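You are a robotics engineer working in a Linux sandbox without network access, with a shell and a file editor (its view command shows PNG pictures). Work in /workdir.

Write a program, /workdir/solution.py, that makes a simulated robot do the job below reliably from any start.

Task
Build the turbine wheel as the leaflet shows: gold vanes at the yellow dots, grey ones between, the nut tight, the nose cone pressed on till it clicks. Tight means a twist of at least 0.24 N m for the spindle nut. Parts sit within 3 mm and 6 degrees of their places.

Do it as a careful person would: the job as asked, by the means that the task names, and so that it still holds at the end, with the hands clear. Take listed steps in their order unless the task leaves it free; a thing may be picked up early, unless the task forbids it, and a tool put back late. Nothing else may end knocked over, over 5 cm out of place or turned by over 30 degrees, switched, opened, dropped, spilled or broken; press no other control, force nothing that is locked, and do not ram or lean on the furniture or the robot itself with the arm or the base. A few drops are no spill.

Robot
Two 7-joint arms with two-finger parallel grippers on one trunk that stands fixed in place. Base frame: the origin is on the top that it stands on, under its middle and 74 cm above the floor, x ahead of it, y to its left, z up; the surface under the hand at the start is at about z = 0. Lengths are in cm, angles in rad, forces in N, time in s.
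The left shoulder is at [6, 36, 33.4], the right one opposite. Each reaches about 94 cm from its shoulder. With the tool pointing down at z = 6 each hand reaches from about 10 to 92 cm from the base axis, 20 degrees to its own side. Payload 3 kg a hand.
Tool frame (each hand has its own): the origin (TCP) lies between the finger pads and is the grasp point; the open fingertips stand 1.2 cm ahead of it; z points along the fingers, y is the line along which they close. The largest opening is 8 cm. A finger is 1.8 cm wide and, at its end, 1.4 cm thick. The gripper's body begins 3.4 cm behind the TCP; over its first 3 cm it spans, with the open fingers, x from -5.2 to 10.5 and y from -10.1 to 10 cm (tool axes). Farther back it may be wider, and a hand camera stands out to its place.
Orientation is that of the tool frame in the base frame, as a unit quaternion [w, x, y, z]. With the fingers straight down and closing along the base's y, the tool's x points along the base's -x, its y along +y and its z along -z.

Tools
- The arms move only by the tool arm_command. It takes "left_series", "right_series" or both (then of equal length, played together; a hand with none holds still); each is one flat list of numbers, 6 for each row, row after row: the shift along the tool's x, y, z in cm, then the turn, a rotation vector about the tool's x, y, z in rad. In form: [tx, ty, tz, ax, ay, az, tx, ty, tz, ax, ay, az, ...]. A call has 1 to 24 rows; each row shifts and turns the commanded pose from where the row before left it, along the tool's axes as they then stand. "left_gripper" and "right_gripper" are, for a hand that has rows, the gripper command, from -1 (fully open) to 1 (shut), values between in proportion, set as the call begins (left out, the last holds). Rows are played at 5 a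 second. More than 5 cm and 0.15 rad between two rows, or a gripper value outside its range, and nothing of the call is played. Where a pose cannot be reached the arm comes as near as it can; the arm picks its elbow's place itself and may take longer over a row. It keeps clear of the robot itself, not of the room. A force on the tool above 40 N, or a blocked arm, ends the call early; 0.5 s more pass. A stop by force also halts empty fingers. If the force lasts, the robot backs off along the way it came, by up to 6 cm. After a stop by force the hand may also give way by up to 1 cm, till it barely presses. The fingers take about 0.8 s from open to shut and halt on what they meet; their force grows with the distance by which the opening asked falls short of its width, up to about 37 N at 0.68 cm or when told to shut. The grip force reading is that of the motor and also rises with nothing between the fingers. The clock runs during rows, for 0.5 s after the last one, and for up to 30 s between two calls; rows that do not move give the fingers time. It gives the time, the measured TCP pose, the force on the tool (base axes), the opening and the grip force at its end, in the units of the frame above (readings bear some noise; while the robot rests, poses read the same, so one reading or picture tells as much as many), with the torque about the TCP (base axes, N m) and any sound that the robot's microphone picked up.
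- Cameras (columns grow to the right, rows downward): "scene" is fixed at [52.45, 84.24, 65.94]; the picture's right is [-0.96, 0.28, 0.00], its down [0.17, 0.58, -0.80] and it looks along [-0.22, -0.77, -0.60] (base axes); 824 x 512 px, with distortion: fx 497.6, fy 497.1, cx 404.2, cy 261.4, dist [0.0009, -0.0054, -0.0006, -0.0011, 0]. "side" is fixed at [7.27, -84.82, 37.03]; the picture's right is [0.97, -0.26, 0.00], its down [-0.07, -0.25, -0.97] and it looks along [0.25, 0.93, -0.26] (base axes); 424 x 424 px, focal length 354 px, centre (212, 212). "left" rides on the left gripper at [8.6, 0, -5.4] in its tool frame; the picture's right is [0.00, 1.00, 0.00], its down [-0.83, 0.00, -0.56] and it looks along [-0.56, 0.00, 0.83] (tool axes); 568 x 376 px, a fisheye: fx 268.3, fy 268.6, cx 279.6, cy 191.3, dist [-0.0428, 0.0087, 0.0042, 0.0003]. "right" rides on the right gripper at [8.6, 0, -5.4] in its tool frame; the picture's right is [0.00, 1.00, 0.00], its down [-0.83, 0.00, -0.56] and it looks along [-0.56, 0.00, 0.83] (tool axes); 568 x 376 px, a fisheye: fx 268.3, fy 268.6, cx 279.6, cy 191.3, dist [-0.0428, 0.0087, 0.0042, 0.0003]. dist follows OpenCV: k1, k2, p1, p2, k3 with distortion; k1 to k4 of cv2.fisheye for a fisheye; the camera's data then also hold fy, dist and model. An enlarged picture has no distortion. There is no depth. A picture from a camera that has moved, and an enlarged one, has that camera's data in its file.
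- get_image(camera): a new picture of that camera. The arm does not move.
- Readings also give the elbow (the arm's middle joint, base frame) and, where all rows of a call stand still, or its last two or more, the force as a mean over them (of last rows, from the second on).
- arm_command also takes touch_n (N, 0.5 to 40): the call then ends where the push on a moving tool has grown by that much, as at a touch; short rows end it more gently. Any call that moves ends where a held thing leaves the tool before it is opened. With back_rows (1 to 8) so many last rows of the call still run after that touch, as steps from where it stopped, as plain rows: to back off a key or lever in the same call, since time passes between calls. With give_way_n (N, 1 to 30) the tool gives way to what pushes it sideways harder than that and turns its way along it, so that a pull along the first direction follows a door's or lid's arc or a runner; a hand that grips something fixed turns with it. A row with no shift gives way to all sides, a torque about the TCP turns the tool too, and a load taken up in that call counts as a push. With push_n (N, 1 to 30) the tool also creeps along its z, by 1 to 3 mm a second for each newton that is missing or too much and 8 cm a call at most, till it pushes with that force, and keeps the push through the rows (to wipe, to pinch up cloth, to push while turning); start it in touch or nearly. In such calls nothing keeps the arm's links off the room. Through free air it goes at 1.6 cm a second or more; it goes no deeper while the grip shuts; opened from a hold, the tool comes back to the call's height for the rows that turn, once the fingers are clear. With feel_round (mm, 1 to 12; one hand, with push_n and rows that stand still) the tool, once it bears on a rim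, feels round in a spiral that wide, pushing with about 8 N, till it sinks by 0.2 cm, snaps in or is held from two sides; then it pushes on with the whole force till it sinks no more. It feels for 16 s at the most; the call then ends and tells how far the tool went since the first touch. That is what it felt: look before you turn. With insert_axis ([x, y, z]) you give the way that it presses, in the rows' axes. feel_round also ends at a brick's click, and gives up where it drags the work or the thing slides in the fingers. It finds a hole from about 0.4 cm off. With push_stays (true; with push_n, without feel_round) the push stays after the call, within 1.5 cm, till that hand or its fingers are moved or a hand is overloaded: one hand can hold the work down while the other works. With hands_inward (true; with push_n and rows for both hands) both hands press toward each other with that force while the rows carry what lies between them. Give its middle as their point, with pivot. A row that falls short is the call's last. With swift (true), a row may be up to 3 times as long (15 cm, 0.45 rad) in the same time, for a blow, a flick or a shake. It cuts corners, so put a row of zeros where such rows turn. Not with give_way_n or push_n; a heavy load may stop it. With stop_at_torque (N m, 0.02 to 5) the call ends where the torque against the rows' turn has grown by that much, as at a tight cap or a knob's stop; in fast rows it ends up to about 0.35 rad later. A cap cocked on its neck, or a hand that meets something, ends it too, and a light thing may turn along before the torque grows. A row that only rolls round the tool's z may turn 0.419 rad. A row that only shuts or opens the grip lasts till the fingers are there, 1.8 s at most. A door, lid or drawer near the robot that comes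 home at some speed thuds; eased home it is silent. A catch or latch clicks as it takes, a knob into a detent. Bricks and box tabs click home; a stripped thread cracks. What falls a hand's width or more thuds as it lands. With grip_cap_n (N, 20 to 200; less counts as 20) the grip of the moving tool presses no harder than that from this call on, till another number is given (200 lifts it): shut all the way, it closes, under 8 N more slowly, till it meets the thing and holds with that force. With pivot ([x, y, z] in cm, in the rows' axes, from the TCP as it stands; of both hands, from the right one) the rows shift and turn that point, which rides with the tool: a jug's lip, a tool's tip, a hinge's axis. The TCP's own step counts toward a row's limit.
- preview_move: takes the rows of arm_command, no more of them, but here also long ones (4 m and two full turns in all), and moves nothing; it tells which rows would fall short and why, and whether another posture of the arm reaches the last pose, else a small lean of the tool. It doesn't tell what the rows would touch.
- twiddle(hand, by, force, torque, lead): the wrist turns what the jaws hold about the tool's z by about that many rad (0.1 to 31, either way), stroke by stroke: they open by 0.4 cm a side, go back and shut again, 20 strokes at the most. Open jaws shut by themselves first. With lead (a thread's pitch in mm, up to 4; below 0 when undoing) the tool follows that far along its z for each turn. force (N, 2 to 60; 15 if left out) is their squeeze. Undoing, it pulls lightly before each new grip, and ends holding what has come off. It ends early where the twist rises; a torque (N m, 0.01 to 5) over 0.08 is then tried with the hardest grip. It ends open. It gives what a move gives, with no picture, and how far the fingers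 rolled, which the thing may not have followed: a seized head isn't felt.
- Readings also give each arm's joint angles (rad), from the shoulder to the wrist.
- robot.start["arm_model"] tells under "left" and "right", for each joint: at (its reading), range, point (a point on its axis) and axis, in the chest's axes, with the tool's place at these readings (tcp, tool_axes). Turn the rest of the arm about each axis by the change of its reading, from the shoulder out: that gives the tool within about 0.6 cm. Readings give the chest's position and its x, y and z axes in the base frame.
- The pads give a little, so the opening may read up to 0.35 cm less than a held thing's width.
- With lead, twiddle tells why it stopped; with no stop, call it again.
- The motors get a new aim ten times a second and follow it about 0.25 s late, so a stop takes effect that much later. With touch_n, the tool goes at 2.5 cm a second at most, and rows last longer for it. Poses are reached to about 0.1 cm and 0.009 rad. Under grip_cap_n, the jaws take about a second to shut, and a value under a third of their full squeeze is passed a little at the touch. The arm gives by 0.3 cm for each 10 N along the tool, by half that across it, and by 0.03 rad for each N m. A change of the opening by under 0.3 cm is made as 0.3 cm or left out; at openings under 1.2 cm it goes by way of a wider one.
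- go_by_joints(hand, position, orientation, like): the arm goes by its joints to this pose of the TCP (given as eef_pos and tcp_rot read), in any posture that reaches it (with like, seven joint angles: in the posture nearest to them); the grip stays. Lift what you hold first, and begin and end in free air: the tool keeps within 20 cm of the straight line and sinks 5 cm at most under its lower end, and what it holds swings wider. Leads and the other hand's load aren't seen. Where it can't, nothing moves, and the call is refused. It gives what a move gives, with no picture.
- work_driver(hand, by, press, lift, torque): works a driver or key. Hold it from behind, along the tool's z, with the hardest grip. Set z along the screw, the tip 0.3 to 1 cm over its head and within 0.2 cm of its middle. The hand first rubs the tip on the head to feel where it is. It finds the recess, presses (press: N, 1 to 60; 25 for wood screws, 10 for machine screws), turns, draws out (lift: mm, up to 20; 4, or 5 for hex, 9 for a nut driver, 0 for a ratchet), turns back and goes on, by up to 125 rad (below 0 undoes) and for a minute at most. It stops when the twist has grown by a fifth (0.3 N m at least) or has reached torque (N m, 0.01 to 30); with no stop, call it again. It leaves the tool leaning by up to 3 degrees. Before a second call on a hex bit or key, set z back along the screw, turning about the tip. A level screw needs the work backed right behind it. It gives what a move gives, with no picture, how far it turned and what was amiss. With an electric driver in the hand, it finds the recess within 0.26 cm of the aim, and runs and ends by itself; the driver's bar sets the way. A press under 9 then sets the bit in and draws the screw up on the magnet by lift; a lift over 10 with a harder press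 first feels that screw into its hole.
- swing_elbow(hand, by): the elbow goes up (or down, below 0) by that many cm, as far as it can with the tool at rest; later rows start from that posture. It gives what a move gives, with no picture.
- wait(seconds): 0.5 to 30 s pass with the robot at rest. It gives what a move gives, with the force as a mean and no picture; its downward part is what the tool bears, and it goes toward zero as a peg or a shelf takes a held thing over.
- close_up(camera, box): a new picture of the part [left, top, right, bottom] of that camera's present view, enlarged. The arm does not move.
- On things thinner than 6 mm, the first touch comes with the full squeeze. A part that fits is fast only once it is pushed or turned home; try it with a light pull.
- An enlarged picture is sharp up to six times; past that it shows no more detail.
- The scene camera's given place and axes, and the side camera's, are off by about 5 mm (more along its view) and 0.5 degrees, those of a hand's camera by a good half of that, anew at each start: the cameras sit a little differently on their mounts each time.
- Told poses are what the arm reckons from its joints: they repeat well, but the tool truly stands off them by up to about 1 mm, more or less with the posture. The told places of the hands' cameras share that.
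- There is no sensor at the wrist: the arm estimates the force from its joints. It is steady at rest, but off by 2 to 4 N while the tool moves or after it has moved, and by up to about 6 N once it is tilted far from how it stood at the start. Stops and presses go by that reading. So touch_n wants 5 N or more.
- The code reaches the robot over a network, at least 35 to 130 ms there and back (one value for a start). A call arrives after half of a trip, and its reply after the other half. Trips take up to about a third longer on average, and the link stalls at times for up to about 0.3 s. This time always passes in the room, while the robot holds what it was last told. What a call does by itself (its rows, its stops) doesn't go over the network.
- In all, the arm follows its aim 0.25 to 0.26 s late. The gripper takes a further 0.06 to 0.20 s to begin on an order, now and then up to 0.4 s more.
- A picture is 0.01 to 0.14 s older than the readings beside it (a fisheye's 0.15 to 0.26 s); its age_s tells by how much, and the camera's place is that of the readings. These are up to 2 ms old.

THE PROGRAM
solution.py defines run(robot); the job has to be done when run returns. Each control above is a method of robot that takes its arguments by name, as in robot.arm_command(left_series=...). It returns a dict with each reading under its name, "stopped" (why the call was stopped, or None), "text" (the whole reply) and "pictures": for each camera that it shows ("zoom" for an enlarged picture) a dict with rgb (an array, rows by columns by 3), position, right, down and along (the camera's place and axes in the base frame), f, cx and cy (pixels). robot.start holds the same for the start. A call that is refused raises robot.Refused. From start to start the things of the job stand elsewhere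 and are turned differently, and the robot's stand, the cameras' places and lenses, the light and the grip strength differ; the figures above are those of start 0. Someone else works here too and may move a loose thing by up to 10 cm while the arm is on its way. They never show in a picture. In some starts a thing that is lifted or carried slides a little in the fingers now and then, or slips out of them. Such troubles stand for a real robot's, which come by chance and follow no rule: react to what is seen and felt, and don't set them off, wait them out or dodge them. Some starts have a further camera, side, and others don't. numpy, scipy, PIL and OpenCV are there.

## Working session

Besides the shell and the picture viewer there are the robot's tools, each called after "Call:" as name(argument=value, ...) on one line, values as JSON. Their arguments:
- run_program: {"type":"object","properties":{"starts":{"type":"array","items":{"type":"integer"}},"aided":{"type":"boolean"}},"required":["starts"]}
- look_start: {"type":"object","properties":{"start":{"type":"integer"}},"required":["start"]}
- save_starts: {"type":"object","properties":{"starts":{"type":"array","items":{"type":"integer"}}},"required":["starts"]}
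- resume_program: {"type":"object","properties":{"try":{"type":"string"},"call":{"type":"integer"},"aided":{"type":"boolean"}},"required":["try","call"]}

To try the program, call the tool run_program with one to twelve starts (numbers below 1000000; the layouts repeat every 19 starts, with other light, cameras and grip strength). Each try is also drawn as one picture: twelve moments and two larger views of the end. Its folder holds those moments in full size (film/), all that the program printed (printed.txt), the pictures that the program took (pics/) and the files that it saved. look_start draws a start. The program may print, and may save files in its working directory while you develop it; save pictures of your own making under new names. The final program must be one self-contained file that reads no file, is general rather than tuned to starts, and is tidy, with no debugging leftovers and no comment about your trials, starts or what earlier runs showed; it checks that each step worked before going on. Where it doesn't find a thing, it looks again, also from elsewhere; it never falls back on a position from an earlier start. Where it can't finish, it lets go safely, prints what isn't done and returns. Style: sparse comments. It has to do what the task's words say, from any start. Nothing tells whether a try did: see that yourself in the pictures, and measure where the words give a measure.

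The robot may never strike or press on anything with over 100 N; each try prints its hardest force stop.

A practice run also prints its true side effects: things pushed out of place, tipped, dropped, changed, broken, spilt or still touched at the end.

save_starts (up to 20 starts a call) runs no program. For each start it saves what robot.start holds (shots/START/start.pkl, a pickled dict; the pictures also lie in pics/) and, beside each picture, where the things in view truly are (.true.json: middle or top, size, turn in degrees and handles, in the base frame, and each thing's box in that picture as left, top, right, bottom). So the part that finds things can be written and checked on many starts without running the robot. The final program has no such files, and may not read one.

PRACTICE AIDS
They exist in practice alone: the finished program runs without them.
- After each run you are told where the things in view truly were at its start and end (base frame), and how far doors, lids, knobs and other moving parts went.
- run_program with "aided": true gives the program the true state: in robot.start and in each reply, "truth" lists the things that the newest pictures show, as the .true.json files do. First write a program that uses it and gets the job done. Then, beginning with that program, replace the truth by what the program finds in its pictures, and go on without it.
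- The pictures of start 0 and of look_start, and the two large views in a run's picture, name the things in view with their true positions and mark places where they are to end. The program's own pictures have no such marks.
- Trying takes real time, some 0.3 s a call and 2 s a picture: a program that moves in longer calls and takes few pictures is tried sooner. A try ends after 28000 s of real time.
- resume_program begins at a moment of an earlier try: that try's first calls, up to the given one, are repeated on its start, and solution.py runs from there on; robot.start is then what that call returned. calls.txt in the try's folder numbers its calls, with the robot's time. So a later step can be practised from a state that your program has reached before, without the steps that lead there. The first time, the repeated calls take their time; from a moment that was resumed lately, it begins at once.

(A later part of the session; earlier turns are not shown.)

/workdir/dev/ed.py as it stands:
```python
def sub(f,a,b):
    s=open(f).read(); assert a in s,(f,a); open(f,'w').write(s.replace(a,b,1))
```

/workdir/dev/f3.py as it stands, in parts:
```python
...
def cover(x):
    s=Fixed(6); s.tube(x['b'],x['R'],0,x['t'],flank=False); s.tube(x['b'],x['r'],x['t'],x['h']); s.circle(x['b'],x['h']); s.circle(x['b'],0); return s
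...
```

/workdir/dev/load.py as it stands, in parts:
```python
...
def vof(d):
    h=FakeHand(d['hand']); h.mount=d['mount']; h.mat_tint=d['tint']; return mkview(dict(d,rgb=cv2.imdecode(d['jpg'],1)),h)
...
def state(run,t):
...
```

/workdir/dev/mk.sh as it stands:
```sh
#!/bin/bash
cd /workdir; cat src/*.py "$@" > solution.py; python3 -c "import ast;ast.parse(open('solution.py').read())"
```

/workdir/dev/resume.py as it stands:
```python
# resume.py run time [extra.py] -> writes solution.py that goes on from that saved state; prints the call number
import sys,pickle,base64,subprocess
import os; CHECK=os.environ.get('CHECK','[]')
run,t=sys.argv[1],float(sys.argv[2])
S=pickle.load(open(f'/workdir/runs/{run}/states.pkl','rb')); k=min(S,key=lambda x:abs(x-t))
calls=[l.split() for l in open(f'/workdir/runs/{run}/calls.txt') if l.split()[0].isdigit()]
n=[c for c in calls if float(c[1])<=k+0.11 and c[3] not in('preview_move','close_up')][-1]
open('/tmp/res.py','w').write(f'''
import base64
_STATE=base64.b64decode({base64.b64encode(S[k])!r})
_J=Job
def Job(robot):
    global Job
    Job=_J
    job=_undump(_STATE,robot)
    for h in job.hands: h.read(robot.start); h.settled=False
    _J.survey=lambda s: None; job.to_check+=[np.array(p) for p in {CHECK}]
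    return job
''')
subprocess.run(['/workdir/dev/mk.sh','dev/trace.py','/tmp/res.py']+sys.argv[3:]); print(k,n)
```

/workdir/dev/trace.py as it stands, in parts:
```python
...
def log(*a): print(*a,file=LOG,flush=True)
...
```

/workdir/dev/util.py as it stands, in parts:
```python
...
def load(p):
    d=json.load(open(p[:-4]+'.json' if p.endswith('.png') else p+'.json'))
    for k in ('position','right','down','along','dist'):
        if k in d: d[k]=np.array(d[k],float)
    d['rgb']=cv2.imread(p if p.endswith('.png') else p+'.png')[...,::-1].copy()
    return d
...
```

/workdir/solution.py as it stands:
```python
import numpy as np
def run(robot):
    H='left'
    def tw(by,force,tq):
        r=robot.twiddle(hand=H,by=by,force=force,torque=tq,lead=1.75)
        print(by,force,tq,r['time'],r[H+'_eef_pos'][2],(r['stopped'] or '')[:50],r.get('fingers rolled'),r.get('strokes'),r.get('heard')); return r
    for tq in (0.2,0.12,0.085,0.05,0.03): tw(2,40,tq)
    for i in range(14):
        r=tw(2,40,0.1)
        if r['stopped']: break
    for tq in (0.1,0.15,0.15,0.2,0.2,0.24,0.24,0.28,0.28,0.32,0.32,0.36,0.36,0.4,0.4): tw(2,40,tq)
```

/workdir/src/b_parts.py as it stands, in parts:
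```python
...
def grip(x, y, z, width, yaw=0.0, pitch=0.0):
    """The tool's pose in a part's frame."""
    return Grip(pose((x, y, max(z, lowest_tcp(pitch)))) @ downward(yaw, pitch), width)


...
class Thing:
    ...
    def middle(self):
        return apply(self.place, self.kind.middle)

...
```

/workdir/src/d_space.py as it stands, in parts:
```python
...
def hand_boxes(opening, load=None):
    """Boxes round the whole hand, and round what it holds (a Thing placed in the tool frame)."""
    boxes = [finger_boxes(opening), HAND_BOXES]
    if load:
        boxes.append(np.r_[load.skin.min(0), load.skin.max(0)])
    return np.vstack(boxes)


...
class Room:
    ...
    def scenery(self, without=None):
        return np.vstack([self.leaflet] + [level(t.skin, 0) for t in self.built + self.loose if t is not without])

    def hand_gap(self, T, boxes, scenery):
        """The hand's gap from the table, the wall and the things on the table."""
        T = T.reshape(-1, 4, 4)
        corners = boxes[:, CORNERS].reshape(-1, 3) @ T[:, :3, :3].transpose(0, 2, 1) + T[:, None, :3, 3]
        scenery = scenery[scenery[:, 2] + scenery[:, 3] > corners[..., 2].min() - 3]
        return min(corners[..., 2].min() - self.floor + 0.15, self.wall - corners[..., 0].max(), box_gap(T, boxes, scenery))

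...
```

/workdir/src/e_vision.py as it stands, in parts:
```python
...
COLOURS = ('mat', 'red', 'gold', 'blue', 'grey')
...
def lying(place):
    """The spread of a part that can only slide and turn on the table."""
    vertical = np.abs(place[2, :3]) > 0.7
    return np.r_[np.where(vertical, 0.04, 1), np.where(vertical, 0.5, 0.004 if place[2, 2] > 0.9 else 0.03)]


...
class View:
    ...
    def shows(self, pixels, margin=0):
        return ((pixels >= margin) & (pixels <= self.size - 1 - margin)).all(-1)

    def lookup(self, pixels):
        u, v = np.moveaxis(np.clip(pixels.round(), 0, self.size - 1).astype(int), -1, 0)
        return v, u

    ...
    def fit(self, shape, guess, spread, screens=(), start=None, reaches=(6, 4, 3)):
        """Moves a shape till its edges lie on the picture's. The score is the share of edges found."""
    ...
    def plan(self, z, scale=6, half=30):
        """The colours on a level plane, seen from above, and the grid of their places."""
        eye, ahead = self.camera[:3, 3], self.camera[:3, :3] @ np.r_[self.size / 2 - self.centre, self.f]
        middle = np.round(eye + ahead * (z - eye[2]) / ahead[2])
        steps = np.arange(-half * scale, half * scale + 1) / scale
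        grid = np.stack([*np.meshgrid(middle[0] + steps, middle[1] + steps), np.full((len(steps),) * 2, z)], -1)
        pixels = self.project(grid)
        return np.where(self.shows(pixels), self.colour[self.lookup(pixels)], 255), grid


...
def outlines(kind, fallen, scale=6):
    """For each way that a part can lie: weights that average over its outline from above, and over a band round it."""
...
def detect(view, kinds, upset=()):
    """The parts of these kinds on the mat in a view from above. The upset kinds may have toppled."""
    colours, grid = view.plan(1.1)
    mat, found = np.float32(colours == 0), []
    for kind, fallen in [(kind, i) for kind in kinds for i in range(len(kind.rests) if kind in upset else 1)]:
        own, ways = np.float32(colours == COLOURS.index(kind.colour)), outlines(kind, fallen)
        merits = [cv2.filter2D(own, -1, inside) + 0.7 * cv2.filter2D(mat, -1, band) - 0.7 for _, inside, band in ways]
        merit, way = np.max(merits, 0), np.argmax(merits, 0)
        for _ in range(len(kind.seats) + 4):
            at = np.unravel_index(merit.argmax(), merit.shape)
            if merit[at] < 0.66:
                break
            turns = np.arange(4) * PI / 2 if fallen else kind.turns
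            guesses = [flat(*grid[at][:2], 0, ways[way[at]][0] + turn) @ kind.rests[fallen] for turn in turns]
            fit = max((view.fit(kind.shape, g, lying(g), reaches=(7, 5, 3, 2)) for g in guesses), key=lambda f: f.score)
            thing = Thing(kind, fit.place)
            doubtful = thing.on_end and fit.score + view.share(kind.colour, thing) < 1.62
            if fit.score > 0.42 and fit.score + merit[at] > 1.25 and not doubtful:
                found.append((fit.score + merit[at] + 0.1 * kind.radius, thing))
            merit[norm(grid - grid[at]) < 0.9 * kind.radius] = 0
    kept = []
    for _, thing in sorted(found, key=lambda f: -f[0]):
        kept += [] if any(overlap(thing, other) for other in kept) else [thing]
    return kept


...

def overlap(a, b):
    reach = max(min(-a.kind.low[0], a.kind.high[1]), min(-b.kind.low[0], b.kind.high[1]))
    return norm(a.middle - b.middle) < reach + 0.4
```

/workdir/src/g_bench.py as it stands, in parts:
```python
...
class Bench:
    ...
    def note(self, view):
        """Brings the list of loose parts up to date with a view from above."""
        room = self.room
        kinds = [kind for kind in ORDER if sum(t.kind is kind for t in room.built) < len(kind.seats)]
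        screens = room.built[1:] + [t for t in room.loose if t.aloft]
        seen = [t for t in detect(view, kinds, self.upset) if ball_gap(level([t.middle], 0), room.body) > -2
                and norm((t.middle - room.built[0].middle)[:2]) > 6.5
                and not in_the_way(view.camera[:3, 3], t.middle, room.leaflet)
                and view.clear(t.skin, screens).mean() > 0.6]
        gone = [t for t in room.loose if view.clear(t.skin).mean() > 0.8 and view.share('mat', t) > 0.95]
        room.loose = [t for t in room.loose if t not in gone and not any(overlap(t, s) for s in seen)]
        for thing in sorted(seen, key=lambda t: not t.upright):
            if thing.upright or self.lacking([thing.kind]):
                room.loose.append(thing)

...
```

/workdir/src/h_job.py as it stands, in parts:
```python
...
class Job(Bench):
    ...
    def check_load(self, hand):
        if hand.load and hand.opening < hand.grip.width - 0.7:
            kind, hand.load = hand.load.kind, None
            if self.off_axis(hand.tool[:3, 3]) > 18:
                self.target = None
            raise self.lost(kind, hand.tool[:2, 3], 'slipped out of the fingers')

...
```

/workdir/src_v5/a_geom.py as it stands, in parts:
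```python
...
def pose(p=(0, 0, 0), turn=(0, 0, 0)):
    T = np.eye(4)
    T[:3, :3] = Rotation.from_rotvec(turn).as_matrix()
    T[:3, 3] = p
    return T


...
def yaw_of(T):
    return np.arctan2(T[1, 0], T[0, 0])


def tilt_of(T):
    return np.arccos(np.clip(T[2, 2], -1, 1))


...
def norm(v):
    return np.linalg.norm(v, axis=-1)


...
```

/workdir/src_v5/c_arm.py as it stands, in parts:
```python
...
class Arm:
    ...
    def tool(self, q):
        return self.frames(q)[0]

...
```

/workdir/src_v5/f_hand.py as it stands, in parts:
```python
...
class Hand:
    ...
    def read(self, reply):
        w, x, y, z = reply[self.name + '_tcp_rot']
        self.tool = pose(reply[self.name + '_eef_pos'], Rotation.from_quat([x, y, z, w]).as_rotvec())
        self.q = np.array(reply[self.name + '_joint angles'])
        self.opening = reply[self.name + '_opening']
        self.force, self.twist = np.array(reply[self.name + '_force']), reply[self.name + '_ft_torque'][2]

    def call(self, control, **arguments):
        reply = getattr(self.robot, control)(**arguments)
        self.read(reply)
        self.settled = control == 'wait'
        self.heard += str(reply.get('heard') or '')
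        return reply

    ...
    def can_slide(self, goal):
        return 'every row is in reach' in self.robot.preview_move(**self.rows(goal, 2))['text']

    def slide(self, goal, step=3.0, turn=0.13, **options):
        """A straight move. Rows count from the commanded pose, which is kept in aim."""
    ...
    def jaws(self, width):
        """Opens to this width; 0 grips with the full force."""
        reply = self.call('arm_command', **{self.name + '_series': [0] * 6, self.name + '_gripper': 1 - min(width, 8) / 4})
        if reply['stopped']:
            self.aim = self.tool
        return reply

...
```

```bash
cd /workdir; awk '/t=250 /{f=1} f{print} /t=2[7-9][0-9] /{exit}' runs/042_start74/trace.txt | cut -c1-150 | head -8; for f in runs/039_*/trace.txt runs/042_*/trace.txt runs/038_*/trace.txt; do grep -B6 "missed by the fingers" $f | grep "touch_n\|gripper': 1.0" | cut -c1-140 | sed "s/^/${f:5:11}/" | sed "s/arm_com//; s/F\[.*\] M[-0-9.]*//"; done | paste - - | cut -c1-230
```

```text
  t=250 r arm_com {} -> [11.1  24.35  5.61] F[ 1.8  2.  -0.8] M0.3 o=5.05 g=0.0  
  t=253 r arm_com {'touch_n': 8} -> [11.02 24.37  1.73] F[ 1.7  1.9 -1.9] M0.3 o=5.05 g=0.1  
  t=254 r arm_com {'right_gripper': 1.0} -> [11.02 24.37  1.71] F[ 1.7  2.5 -1.5] M0.3 o=3.72 g=42.3  
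  t=256 r arm_com {} -> [11.05 24.29  9.68] F[ 0.4  1.6 -2.5] M0.18 o=3.72 g=41.9  
== set_aside ['right'] cpu 38
  go right cost 1.08 q [-0.213  0.213  0.292  2.615  1.365  0.862  0.425] park [4]
  t=259 r go_by_j {} -> [38.38  4.88 31.03] F[ 1.5  1.1 -2.3] M0.26 o=3.72 g=42.1  
  t=261 r go_by_j {} -> [ 43.98 -22.04   9.75] F[ 0.4  1.7 -1.6] M0.19 o=3.72 g=42.5  
039_start49  t=242 l  {'touch_n': 8} -> [23.57 32.34  1.7 ]  o=3.84 g=0.1  	039_start49  t=243 l  {'left_gripper': 1.0} -> [23.56 32.34  1.68]  o=0.0 g=16.5  
039_start53  t=679 r  {'touch_n': 8} -> [8.2  5.52 2.46]  o=6.8 g=0.1 STOP stopped in row 11 (right hand): the force on 	039_start54  t=205 r  {'touch_n': 8} -> [ 7.3  14.52  1.58]  o=5.12 g=0.0  
039_start54  t=206 r  {'right_gripper': 1.0} -> [ 7.27 14.52  1.65]  o=0.0 g=22.5  	039_start54  t=373 r  {'touch_n': 8} -> [48.55  5.51  2.01]  o=3.86 g=0.0  
039_start54  t=374 r  {'right_gripper': 1.0} -> [48.55  5.51  2.02]  o=2.24 g=34.0  	042_start65  t=102 l  {'touch_n': 8} -> [ 18.37 -13.56   1.4 ]  o=3.61 g=0.0  
042_start65  t=103 l  {'left_gripper': 1.0} -> [ 18.37 -13.55   1.4 ]  o=0.0 g=18.2  	042_start68  t=205 l  {'touch_n': 8} -> [38.93 33.85  1.59]  o=6.84 g=0.1  
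042_start68  t=206 l  {'left_gripper': 1.0} -> [38.92 33.85  1.59]  o=0.0 g=30.6  	042_start70  t=320 l  {'touch_n': 8} -> [42.34 51.36  3.39]  o=3.85 g=0.1 STOP stopped in row 8 (left hand): the force o
042_start74  t=186 r  {'touch_n': 8} -> [11.01 24.35  4.48]  o=5.09 g=0.0  	042_start74  t=188 r  {'right_gripper': 1.0} -> [11.01 24.35  4.48]  o=0.0 g=30.3  
042_start74  t=219 l  {'touch_n': 8} -> [11.15 24.44  4.11]  o=5.13 g=0.1  	042_start74  t=220 l  {'left_gripper': 1.0} -> [11.15 24.44  4.11]  o=0.0 g=30.1  
042_start74  t=490 l  {'touch_n': 8} -> [ 20.   -16.61   1.94]  o=3.88 g=0.0  	042_start74  t=491 l  {'left_gripper': 1.0} -> [ 20.01 -16.58   1.93]  o=0.0 g=32.7  
042_start76  t=134 r  {'touch_n': 8} -> [24.68  6.89  3.42]  o=3.91 g=0.1 STOP stopped in row 7 (right hand): the force on t	042_start83  t=186 r  {'touch_n': 8} -> [25.07 15.04  1.38]  o=3.91 g=0.1  
042_start83  t=187 r  {'right_gripper': 1.0} -> [25.07 15.04  1.38]  o=0.0 g=23.0  	042_start83  t=1006 r  {'touch_n': 8} -> [ 5.38 20.71  1.69]  o=2.58 g=0.0  
042_start83  t=1007 r  {'right_gripper': 1.0} -> [ 5.38 20.71  1.69]  o=2.18 g=30.2  	038_start36  t=586 r  {'touch_n': 8} -> [45.46 17.07  3.39]  o=3.93 g=0.1 STOP stopped in row 9 (right hand): the force on 
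038_start38  t=160 l  {'touch_n': 8} -> [47.43 -5.09  1.62]  o=6.75 g=0.1  	038_start38  t=161 l  {'left_gripper': 1.0} -> [47.51 -5.09  1.57]  o=0.0 g=19.4  
038_start42  t=110 l  {'touch_n': 8} -> [24.51 -0.55  1.42]  o=3.9 g=0.1  	038_start42  t=112 l  {'left_gripper': 1.0} -> [24.51 -0.55  1.41]  o=0.0 g=20.1  
```

```bash
cd /workdir; cat > /tmp/e.py <<'EOF'
import sys; sys.path.insert(0,'dev')
from ed import sub
sub('src/e_vision.py','''        """The colours on a level plane, seen from above, and the grid of their places."""''','''        """The colours on a level plane, seen from above, where it is paler than the mat, and the grid of these places."""''')
sub('src/e_vision.py','''        return np.where(self.shows(pixels), self.colour[self.lookup(pixels)], 255), grid
''','''        colours, light = np.where(self.shows(pixels), self.colour[self.lookup(pixels)], 255), self.soft.mean(2)[self.lookup(pixels)]
        pale = (colours == COLOURS.index('grey')) & (light > 1.08 * np.median(np.r_[light[colours == 0], 0]))
        return colours, pale, grid
''')
sub('src/e_vision.py','''    """The parts of these kinds on the mat in a view from above. The upset kinds may have toppled."""
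    colours, grid = view.plan(1.1)
    mat, found = np.float32(colours == 0), []
''','''    """The parts of these kinds in a view from above. The upset kinds may have toppled, or lie on the pale cover."""
    (colours, pale, grid), found = view.plan(1.1), []
''')
sub('src/e_vision.py','''        own, ways = np.float32(colours == COLOURS.index(kind.colour)), outlines(kind, fallen)
        merits = [cv2.filter2D(own, -1, inside) + 0.7 * cv2.filter2D(mat, -1, band) - 0.7 for _, inside, band in ways]
''','''        ground, ways = (colours == 0) | pale & (kind in upset and kind not in (DISC, COVER, NUT)), outlines(kind, fallen)
        own, ground = np.float32((colours == COLOURS.index(kind.colour)) & ~ground), np.float32(ground)
        merits = [cv2.filter2D(own, -1, inside) + 0.7 * cv2.filter2D(ground, -1, band) - 0.7 for _, inside, band in ways]
''')
sub('src/e_vision.py','''def overlap(a, b):
    reach = max(min(-a.kind.low[0], a.kind.high[1]), min(-b.kind.low[0], b.kind.high[1]))
    return norm(a.middle - b.middle) < reach + 0.4''','''def overlap(a, b):
    """Whether two things cannot both be there. The cover's brim can bear another part."""
    reach = max(2.4 if t.kind is COVER and a.kind is not b.kind else min(-t.kind.low[0], t.kind.high[1]) for t in (a, b))
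    return norm(a.middle - b.middle) < reach + 0.4''')
sub('src/g_bench.py','''                and norm((t.middle - room.built[0].middle)[:2]) > 6.5
''','''                and norm((t.middle - room.built[0].middle)[:2]) > 6.5 and norm((t.middle - room.leaflet[:, :3])[:, :2]).min() > 2
''')
EOF
python3 /tmp/e.py; cat > /tmp/a.py <<'EOF'
exec(open('/workdir/dev/load.py').read())
D=pickle.load(open('/workdir/runs/042_start71/views.pkl','rb'))
job=state('042_start71',720); print(job.room.leaflet[[0,21,-1]])
for i in (67,68,77,82,84,94,96):
    v=vof(D[i]); t0=time.time(); r=detect(v,[GREY,COVER,WASHER,NUT,CONE],{GREY})
    print(i,round(time.time()-t0),[(t.kind.name,t.middle.round(1).tolist(),round(np.degrees(yaw_of(t.place))),round(tilt_of(t.place),1),round(v.fit(t.kind.shape,t.place,lying(t.place)).score,2)) for t in r])
EOF
python3 /tmp/a.py
```

```text
[[ 59.17  -31.015   0.      1.5  ]
 [ 60.43   10.967   0.      1.5  ]
 [ 76.422  10.487  26.      1.5  ]]
67 3 [('cover plate', [48.7, -23.4, 1.0], -1, np.float64(0.0), np.float64(0.79)), ('grey vane', [29.5, 5.1, 1.1], 107, np.float64(0.0), np.float64(0.76)), ('grey vane', [45.6, -11.2, 1.1], -179, np.float64(0.0), np.float64(0.49)), ('grey vane', [41.1, -17.6, 1.1], -57, np.float64(0.0), np.float64(0.6))]
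68 3 [('cover plate', [48.7, -23.5, 0.9], -1, np.float64(0.0), np.float64(0.82)), ('grey vane', [44.3, -21.6, 1.1], -127, np.float64(0.0), np.float64(0.81)), ('grey vane', [29.9, -28.5, 1.1], -106, np.float64(0.0), np.float64(0.66)), ('grey vane', [20.2, -30.8, 1.1], -97, np.float64(0.0), np.float64(0.65))]
77 3 [('nose cone', [41.8, 29.7, 2.1], 0, np.float64(0.0), np.float64(0.9)), ('grey vane', [44.0, 14.0, 1.1], -121, np.float64(0.0), np.float64(0.73)), ('grey vane', [44.7, -13.8, 1.1], 1, np.float64(0.0), np.float64(0.51))]
82 3 [('cover plate', [48.7, -23.4, 1.0], 1, np.float64(0.0), np.float64(0.77)), ('grey vane', [44.7, -11.3, 1.1], 4, np.float64(0.0), np.float64(0.56)), ('grey vane', [28.8, -11.6, 1.1], 180, np.float64(0.0), np.float64(0.47)), ('grey vane', [41.1, -18.6, 1.1], -55, np.float64(0.0), np.float64(0.56))]
84 3 [('cover plate', [48.6, -23.4, 0.9], 0, np.float64(0.0), np.float64(0.82)), ('grey vane', [44.2, -21.5, 1.1], -126, np.float64(0.0), np.float64(0.8)), ('nut', [44.0, -49.4, 0.7], -1, np.float64(0.0), np.float64(0.76))]
94 3 [('cover plate', [48.6, -23.5, 0.9], 0, np.float64(0.0), np.float64(0.81)), ('grey vane', [44.2, -21.5, 1.1], -127, np.float64(0.0), np.float64(0.67)), ('nut', [44.1, -49.4, 0.7], 3, np.float64(0.0), np.float64(0.79))]
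96 3 [('nut', [44.0, -49.3, 0.7], 1, np.float64(0.0), np.float64(0.92)), ('washer', [14.5, -45.8, 0.4], 3, np.float64(0.0), np.float64(0.79))]
```

```bash
cd /workdir; grep "## state" runs/042_start71/trace.txt | awk '{print $3}' | tr '\n' ' ' | cut -c300-700; CHECK='[(45,-21)]' python3 dev/resume.py 042_start71 880
```

```text
890.1 ['640', '890.1', 's', 'wait']
```

```bash
cd /workdir; grep "## state" runs/042_start71/trace.txt | awk '{print $3}' | tr '\n' ' '; CHECK='[(45,-21)]' python3 dev/resume.py 042_start71 850
```

```text
93.8 127.0 160.1 195.1 237.3 264.7 296.0 321.5 355.6 386.6 419.5 446.4 470.8 506.0 535.4 559.0 590.3 622.8 649.5 678.2 751.3 790.5 823.5 857.5 890.1 896.9 1093.4 1289.0 1486.8 1688.8 1875.5 2074.8 2179.1 857.5 ['614', '857.5', 's', 'wait']
```

Call:
resume_program(try="042_start71", call=614)

```text
start 71: the program ran to its end; ended at 1456 s after 291 calls; force stops 0; side effects: none; picture: runs/045_start71/film.png
truly, at the start (base frame, cm): brass sleeve middle [14.9, 13.6, 0.8], turned -95.0 degrees; turbine disc middle [49.1, 8.8, 2.1], turned 168.0 degrees; gold turbine vane middle [19.0, -2.8, 1.1], turned -167.0 degrees; grey turbine vane middle [28.2, -3.6, 1.1], turned 75.0 degrees; gold turbine vane middle [31.8, 16.6, 1.1], turned 96.0 degrees; grey turbine vane middle [29.5, 5.2, 1.1], turned 106.0 degrees; gold turbine vane middle [35.7, 8.3, 1.1], turned -86.0 degrees; grey turbine vane middle [19.2, 6.9, 1.1], turned 4.0 degrees; gold turbine vane middle [26.3, -14.5, 1.1], turned -101.0 degrees; grey turbine vane middle [19.2, -18.6, 1.1], turned -62.0 degrees; gold turbine vane middle [36.4, -25.7, 1.1], turned 130.0 degrees; grey turbine vane middle [20.2, -30.7, 1.1], turned -96.0 degrees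; gold turbine vane middle [24.7, -40.7, 1.1], turned -118.0 degrees; grey turbine vane middle [29.8, -28.4, 1.1], turned -107.0 degrees; cover plate middle [48.6, -23.5, 1.0], turned 147.0 degrees; thick washer middle [14.4, -46.1, 0.5], turned 33.0 degrees
truly, at the end (base frame, cm): brass sleeve middle [37.5, -10.0, 4.8], turned -133.0 degrees; turbine disc middle [37.5, -10.0, 7.6], turned 149.0 degrees; gold turbine vane middle [31.5, -13.3, 6.9], turned -151.0 degrees; grey turbine vane middle [34.0, -15.8, 6.9], turned -120.0 degrees; gold turbine vane middle [37.6, -3.1, 6.9], turned 89.0 degrees; grey turbine vane middle [30.6, -9.9, 6.9], turned 180.0 degrees; gold turbine vane middle [43.4, -6.6, 6.9], turned 30.0 degrees; grey turbine vane middle [40.8, -15.9, 6.9], turned -60.0 degrees; gold turbine vane middle [31.6, -6.5, 6.9], turned 149.0 degrees; grey turbine vane middle [44.3, -10.0, 6.9], turned 0.0 degrees; gold turbine vane middle [43.4, -13.4, 6.9], turned -30.0 degrees; grey turbine vane middle [41.0, -4.1, 6.9], turned 59.0 degrees; gold turbine vane middle [37.4, -16.8, 6.9], turned -91.0 degrees; grey turbine vane middle [34.1, -4.0, 6.9], turned 120.0 degrees; cover plate middle [37.5, -9.9, 9.0], turned 147.0 degrees; thick washer middle [37.5, -9.9, 10.4], turned 98.0 degrees
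Trying again: the grey vane needs another grip.
Trying again: the grey vane is not where it was.
Trying again: the grey vane needs another grip.
The turbine wheel is built.
```

```bash
cd /workdir; grep -v "view [0-9]* f=\|wait\|## state\|make_room\|locate grey vane score 0.[0-5]\|go_by_j" runs/045_start71/trace.txt | cut -c1-170 | head -70
```

```text
  go left cost 0.40 q [0.749 0.546 0.047 1.191 0.343 1.51  1.275] park [5]
   detect 0 [('cover plate', 48.6, -23.4), ('grey vane', 44.3, -21.5), ('grey vane', 28.2, -8.3), ('grey vane', 32.3, -1.2)]
== take [('grey vane', 'left', array([ 44.269, -21.527]), 0.75, 2.6)] cpu 7
  t=870 l arm_com {'left_gripper': 0.02499999999999991} -> [ 50.17 -17.97  37.79] F[ 0.6  1.1 -1.3] M0.21 o=3.91 g=0.0  
  go left cost 0.67 q [ 1.186  1.039  0.001  1.091 -0.633  1.474 -0.825] park [5]
   locate grey vane score 0.86 off [ 0.05   0.069  0.026 -0.     0.001  0.023]
!! SETBACK the grey vane needs another grip
== take [('grey vane', 'left', array([ 44.293, -21.61 ]), 0.75, 2.6)] cpu 13
  t=880 l arm_com {'left_gripper': 0.02483784346017459} -> [ 42.7  -23.57   9.73] F[0.8 2.1 0.5] M-0.03 o=3.91 g=0.0  
  go left cost 1.13 q [ 1.379  1.089 -0.331  1.061 -0.342  1.435 -0.925] park [5]
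   locate grey vane score 0.87 off [ 0.002  0.014 -0.031 -0.006 -0.004 -0.   ]
  t=884 l arm_com {} -> [ 42.64 -23.82   9.73] F[0.4 2.1 0.4] M-0.03 o=3.91 g=0.0  
  t=885 l arm_com {} -> [ 42.67 -23.85   5.8 ] F[0.  3.  0.9] M-0.08 o=3.91 g=0.2  
  t=887 l arm_com {'touch_n': 8} -> [ 42.61 -23.85   1.79] F[-0.6  3.   0.6] M0.02 o=3.91 g=0.1  
  t=888 l arm_com {'left_gripper': 1.0} -> [ 42.61 -23.85   1.8 ] F[-0.4  2.9  0.4] M0.03 o=2.54 g=43.8  
  t=890 l arm_com {} -> [ 42.66 -23.91   9.81] F[ 0.7  1.8 -1.3] M-0.14 o=2.54 g=43.9  
== set_aside ['left'] cpu 13
  go left cost 0.77 q [ 0.557  0.183 -0.009  2.572  0.718  1.011  0.375] park [5]
  t=898 l arm_com {} -> [30.57 11.15  5.75] F[-0.4  1.7 -3.3] M0.39 o=2.54 g=43.7  
  t=901 l arm_com {'touch_n': 8} -> [30.57 11.11  1.84] F[ 0.   1.  -1.6] M0.3 o=2.54 g=44.1  
  t=902 l arm_com {'left_gripper': 0.02483784346017459} -> [30.56 11.11  1.83] F[-0.3  1.2 -1. ] M0.32 o=3.94 g=0.1  
  t=904 l arm_com {} -> [30.53 11.15  9.92] F[-0.3  1.2 -2.7] M0.14 o=3.94 g=0.2  
  go left cost 0.27 q [ 0.742 -0.252  0.026  2.185  0.095  1.579  0.225] park [5]
   detect 3 [('nose cone', 41.8, 29.8), ('grey vane', 44.0, 14.1)]
== take [('grey vane', 'right', array([28., 10.]), 0.75, 5.48)] cpu 18
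  t=911 r arm_com {'right_gripper': -0.6956249595315256} -> [ 20.48 -84.39  26.63] F[ 0.9 -0.6 -1.2] M-0.2 o=6.8 g=0.1  
  go right cost 0.97 q [ 1.286  0.576 -0.003  1.901 -0.47   1.313 -0.425] park [4]
   locate grey vane score 0.74 off [-0.087 -0.134  0.012 -0.002  0.013  0.014]
  t=925 r arm_com {} -> [27.76 10.02  9.65] F[ 0.8 -0.6 -1. ] M-0.12 o=6.8 g=0.1  
  t=927 r arm_com {} -> [27.82 10.04  5.67] F[ 2.  -2.   1.1] M-0.13 o=6.8 g=0.1  
  t=929 r arm_com {'touch_n': 8} -> [27.86 10.08  1.78] F[ 0.7 -1.8  0.2] M0.03 o=6.8 g=0.1  
  t=931 r arm_com {'right_gripper': 1.0} -> [27.86 10.07  1.75] F[ 0.7 -1.9  0.2] M0.04 o=5.41 g=44.1  
  t=932 r arm_com {} -> [27.77 10.03  9.77] F[ 0.6 -1.1 -0.4] M-0.13 o=5.41 g=44.1  
== set_aside ['right'] cpu 19
  go right cost 0.45 q [ 1.127  0.497 -0.013  1.973  0.037  1.122 -3.1  ] park [4]
  t=939 r arm_com {} -> [28.33 10.53  5.91] F[ 0.2 -0.3 -1.9] M-0.13 o=5.41 g=43.4  
  t=943 r arm_com {'touch_n': 8} -> [28.31 10.41  1.87] F[ 2.   0.  -0.5] M-0.2 o=5.41 g=43.7  
  t=944 r arm_com {'right_gripper': -0.6956249595315256} -> [28.3  10.41  1.87] F[ 2.  -0.4 -0.2] M-0.24 o=6.82 g=0.1  
  t=946 r arm_com {} -> [28.24 10.39  9.85] F[ 0.3 -0.2 -0.4] M-0.11 o=6.82 g=0.0  
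  go right cost 0.30 q [ 1.074 -0.518  0.067  2.588 -0.001  0.692 -3.05 ] park [4]
   detect 5 [('nose cone', 41.8, 29.7), ('grey vane', 27.9, 10.2, 'FALLEN'), ('grey vane', 43.8, 14.0), ('grey vane', -0.5, -0.3, 'FALLEN')]
== fetch ['grey vane'] cpu 24
== take [('grey vane', 'right', array([43.827, 13.994]), 0.0, 2.6)] cpu 24
  t=954 r arm_com {'right_gripper': 0.02499999999999991} -> [24.97  4.8  37.82] F[ 0.1  1.2 -1.8] M-0.22 o=3.91 g=0.1  
  go right cost 0.47 q [ 0.92   0.493 -0.002  2.035  0.002  0.613 -0.125] park [4]
   locate grey vane score 0.87 off [-0.103  0.202 -0.027 -0.     0.001 -0.014]
  t=960 r arm_com {} -> [42.6  11.47  9.99] F[-1.7  0.5  1.3] M-0.1 o=3.91 g=0.1  
  t=961 r arm_com {} -> [42.61 11.57  6.  ] F[-0.6  1.  -1. ] M-0.02 o=3.91 g=0.0  
  t=964 r arm_com {'touch_n': 8} -> [42.59 11.52  1.99] F[-0.2  0.8 -1. ] M-0.01 o=3.91 g=0.1  
  t=965 r arm_com {'right_gripper': 1.0} -> [42.6  11.51  1.99] F[-0.2  0.6 -1.1] M0.0 o=2.54 g=44.1  
  t=967 r arm_com {} -> [42.56 11.54  9.96] F[ 0.4  0.2 -0.6] M-0.08 o=2.54 g=44.8  
== fit_in ['right'] cpu 24
  go right cost 0.69 q [ 0.369  0.251  0.371  2.395 -0.183  0.519 -3.3  ] park [4]
   fit grey vane score 0.84 off [-0.025  0.012  0.03   0.001  0.     0.007]
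   locate grey vane score 0.84 off [-0.023  0.012  0.03   0.001  0.     0.007]
   fit disc score 0.83 off [ 0.029  0.15  -0.     0.002 -0.004 -0.008]
  t=974 r arm_com {} -> [42.26 -1.5  12.15] F[ 0.3  0.8 -1.6] M-0.26 o=2.54 g=43.8  
  t=978 r arm_com {'touch_n': 8} -> [42.3  -1.51  7.91] F[ 1.9 -0.7 -2.1] M-0.02 o=2.54 g=43.9  
  t=979 r arm_com {'right_gripper': 0.16249999999999998} -> [42.3  -1.51  7.9 ] F[ 2.4 -1.  -0.7] M-0.1 o=3.34 g=0.0  
== leave_vane ['right'] cpu 24
  t=980 r arm_com {} -> [42.88 -0.44  7.88] F[ 1.2 -0.3 -2. ] M-0.13 o=3.34 g=0.2  
  t=981 r arm_com {} -> [42.93 -0.43 12.12] F[ 0.  -0.8 -0.4] M-0.1 o=3.34 g=0.0  
  t=982 r arm_com {'right_gripper': -1.0} -> [42.91 -0.44 12.06] F[ 0.6 -1.2  0.6] M-0.11 o=8.0 g=0.0  
== inspect [] cpu 24
   fit disc score 0.80 off [ 0.062  0.136  0.006  0.003 -0.002 -0.007]
   locate grey vane score 0.91 off [-0.049 -0.002  0.03   0.001 -0.017 -0.004]
== fetch ['grey vane'] cpu 25
== take [('grey vane', 'right', array([59.943,  9.195]), 0.3, 2.15)] cpu 25
  t=986 r arm_com {'right_gripper': 0.1367186333307635} -> [42.91 -0.44 12.05] F[ 0.6 -1.1  0.5] M-0.1 o=3.46 g=0.1  
  go right cost 0.67 q [ 0.735  0.572  0.017  1.817 -0.424  0.591  1.175] park [4]
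```

```bash
cd /workdir; dev/mk.sh; python3 - <<'EOF'
import ast,re,collections
s=open('/workdir/solution.py').read(); t=ast.parse(s)
names=collections.Counter(re.findall(r'[A-Za-z_]\w*',s))
defs=set()
for n in ast.walk(t):
    if isinstance(n,(ast.FunctionDef,ast.ClassDef)): defs.add(n.name)
    elif isinstance(n,ast.Name) and isinstance(n.ctx,ast.Store): defs.add(n.id)
    elif isinstance(n,ast.Attribute) and isinstance(n.ctx,ast.Store): defs.add(n.attr)
    elif isinstance(n,ast.arg): defs.add(n.arg)
    elif isinstance(n,ast.alias): defs.add(n.asname or n.name)
print([d for d in defs if names[d]<2])
loads={n.attr for n in ast.walk(t) if isinstance(n,ast.Attribute) and isinstance(n.ctx,ast.Load)}
print({n.attr for n in ast.walk(t) if isinstance(n,ast.Attribute) and isinstance(n.ctx,ast.Store)}-loads)
for f in ast.walk(t):
    if isinstance(f,ast.FunctionDef):
        L={n.id for n in ast.walk(f) if isinstance(n,ast.Name) and isinstance(n.ctx,ast.Load)}
        S={n.id for n in ast.walk(f) if isinstance(n,ast.Name) and isinstance(n.ctx,ast.Store)}|{a.arg for a in f.args.args}
        if S-L-{'_','self'}: print(f.name,S-L-{'_','self'})
print(len(s.splitlines()),[(i+1,len(l)) for i,l in enumerate(s.splitlines()) if len(l)>128])
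print(sum(len(l)>120 for l in s.splitlines()))
EOF
```

```text
['run']
set()
1673 [(664, 130), (740, 132), (931, 132), (1158, 129)]
28
```

```bash
cd /workdir; cat dev/drop.py; for f in runs/03[89]_*/trace.txt runs/042_*/trace.txt; do awk -v f=${f:5:11} '/^stand/{gsub(/[][]/," "); sx=$2; sy=$3} /^== take/{tk=$0} /gripper.: 1.0/{split($1,a,"="); t0=a[2]} /STOP.*held thing/{s=$0; sub(/.*-> \[/,"",s); sub(/\].*/,"",s); split(s,p," "); split($1,a,"="); printf "%s %s dt=%d r=%.0f z=%.0f\n", f,$3,a[2]-t0,sqrt((p[1]-sx)^2+(p[2]-sy)^2),p[3]}' $f; done | awk '{printf "%s:%s,%s,%s  ", substr($2,1,2),$3,$4,$5}'
```

```text
# practice only: lets parts fall near their seats
_RNG=np.random.default_rng(int(time.time()*1000)%100000); _DROPPED={}
_lu=Job.line_up
def _drop(job,hand,put):
    kind=hand.load.kind; n=_DROPPED.get(kind.name,0)
    if kind not in (SLEEVE,DISC) and n<(2 if kind.shape is VANE else 1) and _RNG.random()<(0.35 if kind.shape is VANE else 0.5):
        _DROPPED[kind.name]=n+1
        d=_RNG.choice([0.3,1.0,3.0] if kind.shape is VANE else [0,0.2,0.5]); a=_RNG.uniform(0,2*PI); h=_RNG.uniform(0,1+d)
        hand.slide(pose((d*np.cos(a),d*np.sin(a),h))@hand.aim)
        hand.jaws(hand.grip.width+0.6); hand.call('wait',seconds=1); hand.jaws(0)
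        hand.look(job.hosts[STAND].middle,16)
        log('## DROPPED',kind.name,'d',d,'h',round(h,1),'view',len(VIEWS)-1)
        job.check_load(hand)
    return _lu(job,hand,put)
Job.line_up=_drop
go:dt=4,r=14,z=20  go:dt=4,r=22,z=9  ar:dt=2,r=21,z=8  ar:dt=2,r=40,z=10  ar:dt=1,r=9,z=14  go:dt=3,r=16,z=15  ar:dt=2,r=31,z=7  ar:dt=2,r=24,z=10  go:dt=3,r=23,z=15  go:dt=3,r=32,z=17  ar:dt=2,r=32,z=10  ar:dt=1,r=17,z=8  ar:dt=1,r=39,z=9  ar:dt=1,r=32,z=9  ar:dt=1,r=24,z=6  go:dt=4,r=12,z=18  ar:dt=2,r=13,z=9  ar:dt=2,r=19,z=7  ar:dt=2,r=14,z=9  go:dt=4,r=28,z=16  go:dt=5,r=22,z=10  go:dt=4,r=14,z=13  ar:dt=1,r=23,z=9  ar:dt=1,r=17,z=6  go:dt=4,r=12,z=10  go:dt=8,r=22,z=8  go:dt=3,r=30,z=12  go:dt=5,r=34,z=22  ar:dt=2,r=30,z=7  ar:dt=2,r=20,z=9  ar:dt=1,r=31,z=7  ar:dt=2,r=40,z=7  ar:dt=1,r=28,z=10  go:dt=6,r=1,z=18  go:dt=7,r=23,z=18  ar:dt=2,r=22,z=9  ar:dt=2,r=33,z=10  go:dt=4,r=13,z=21  go:dt=10,r=25,z=10  ar:dt=1,r=25,z=10  go:dt=8,r=24,z=9  ar:dt=2,r=35,z=10  ar:dt=2,r=38,z=12  
```

```bash
cd /workdir; cat > dev/drop2.py <<'EOF'

# practice only: lets parts fall on their way
_RNG=np.random.default_rng(int(time.time()*1000)%100000); _ND=[0]
_tk=Job.take
def _drop(job,pick):
    _tk(job,pick); hand=pick.reach.hand; kind=hand.load.kind
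    if _ND[0]<10 and _RNG.random()<(0.25 if kind.shape is VANE else 0.5):
        _ND[0]+=1
        to=(job.hosts[STAND].middle-hand.aim[:3,3])[:2]; r=norm(to)
        goal=pose((*(to/r*_RNG.uniform(0,max(0,min(14,r-12)))+_RNG.normal(0,1,2)),_RNG.uniform(0,9)))@hand.aim@pose(turn=_RNG.normal(0,0.1,3))
        way=np.array([pose(s*(goal[:3,3]-hand.aim[:3,3]))@hand.aim for s in (0.3,0.6)]+[goal])
        if job.room.hand_gap(way,hand_boxes(8,hand.load),job.room.scenery())>1.5 and hand.can_slide(goal): hand.slide(goal)
        hand.jaws(hand.grip.width+0.6); hand.call('wait',seconds=1); hand.jaws(0)
        log('## DROPPED',kind.name,hand.tool[:3,3].round())
        job.check_load(hand)
Job.take=_drop
EOF
dev/mk.sh dev/trace.py dev/drop2.py
```

```text
(no output)
```

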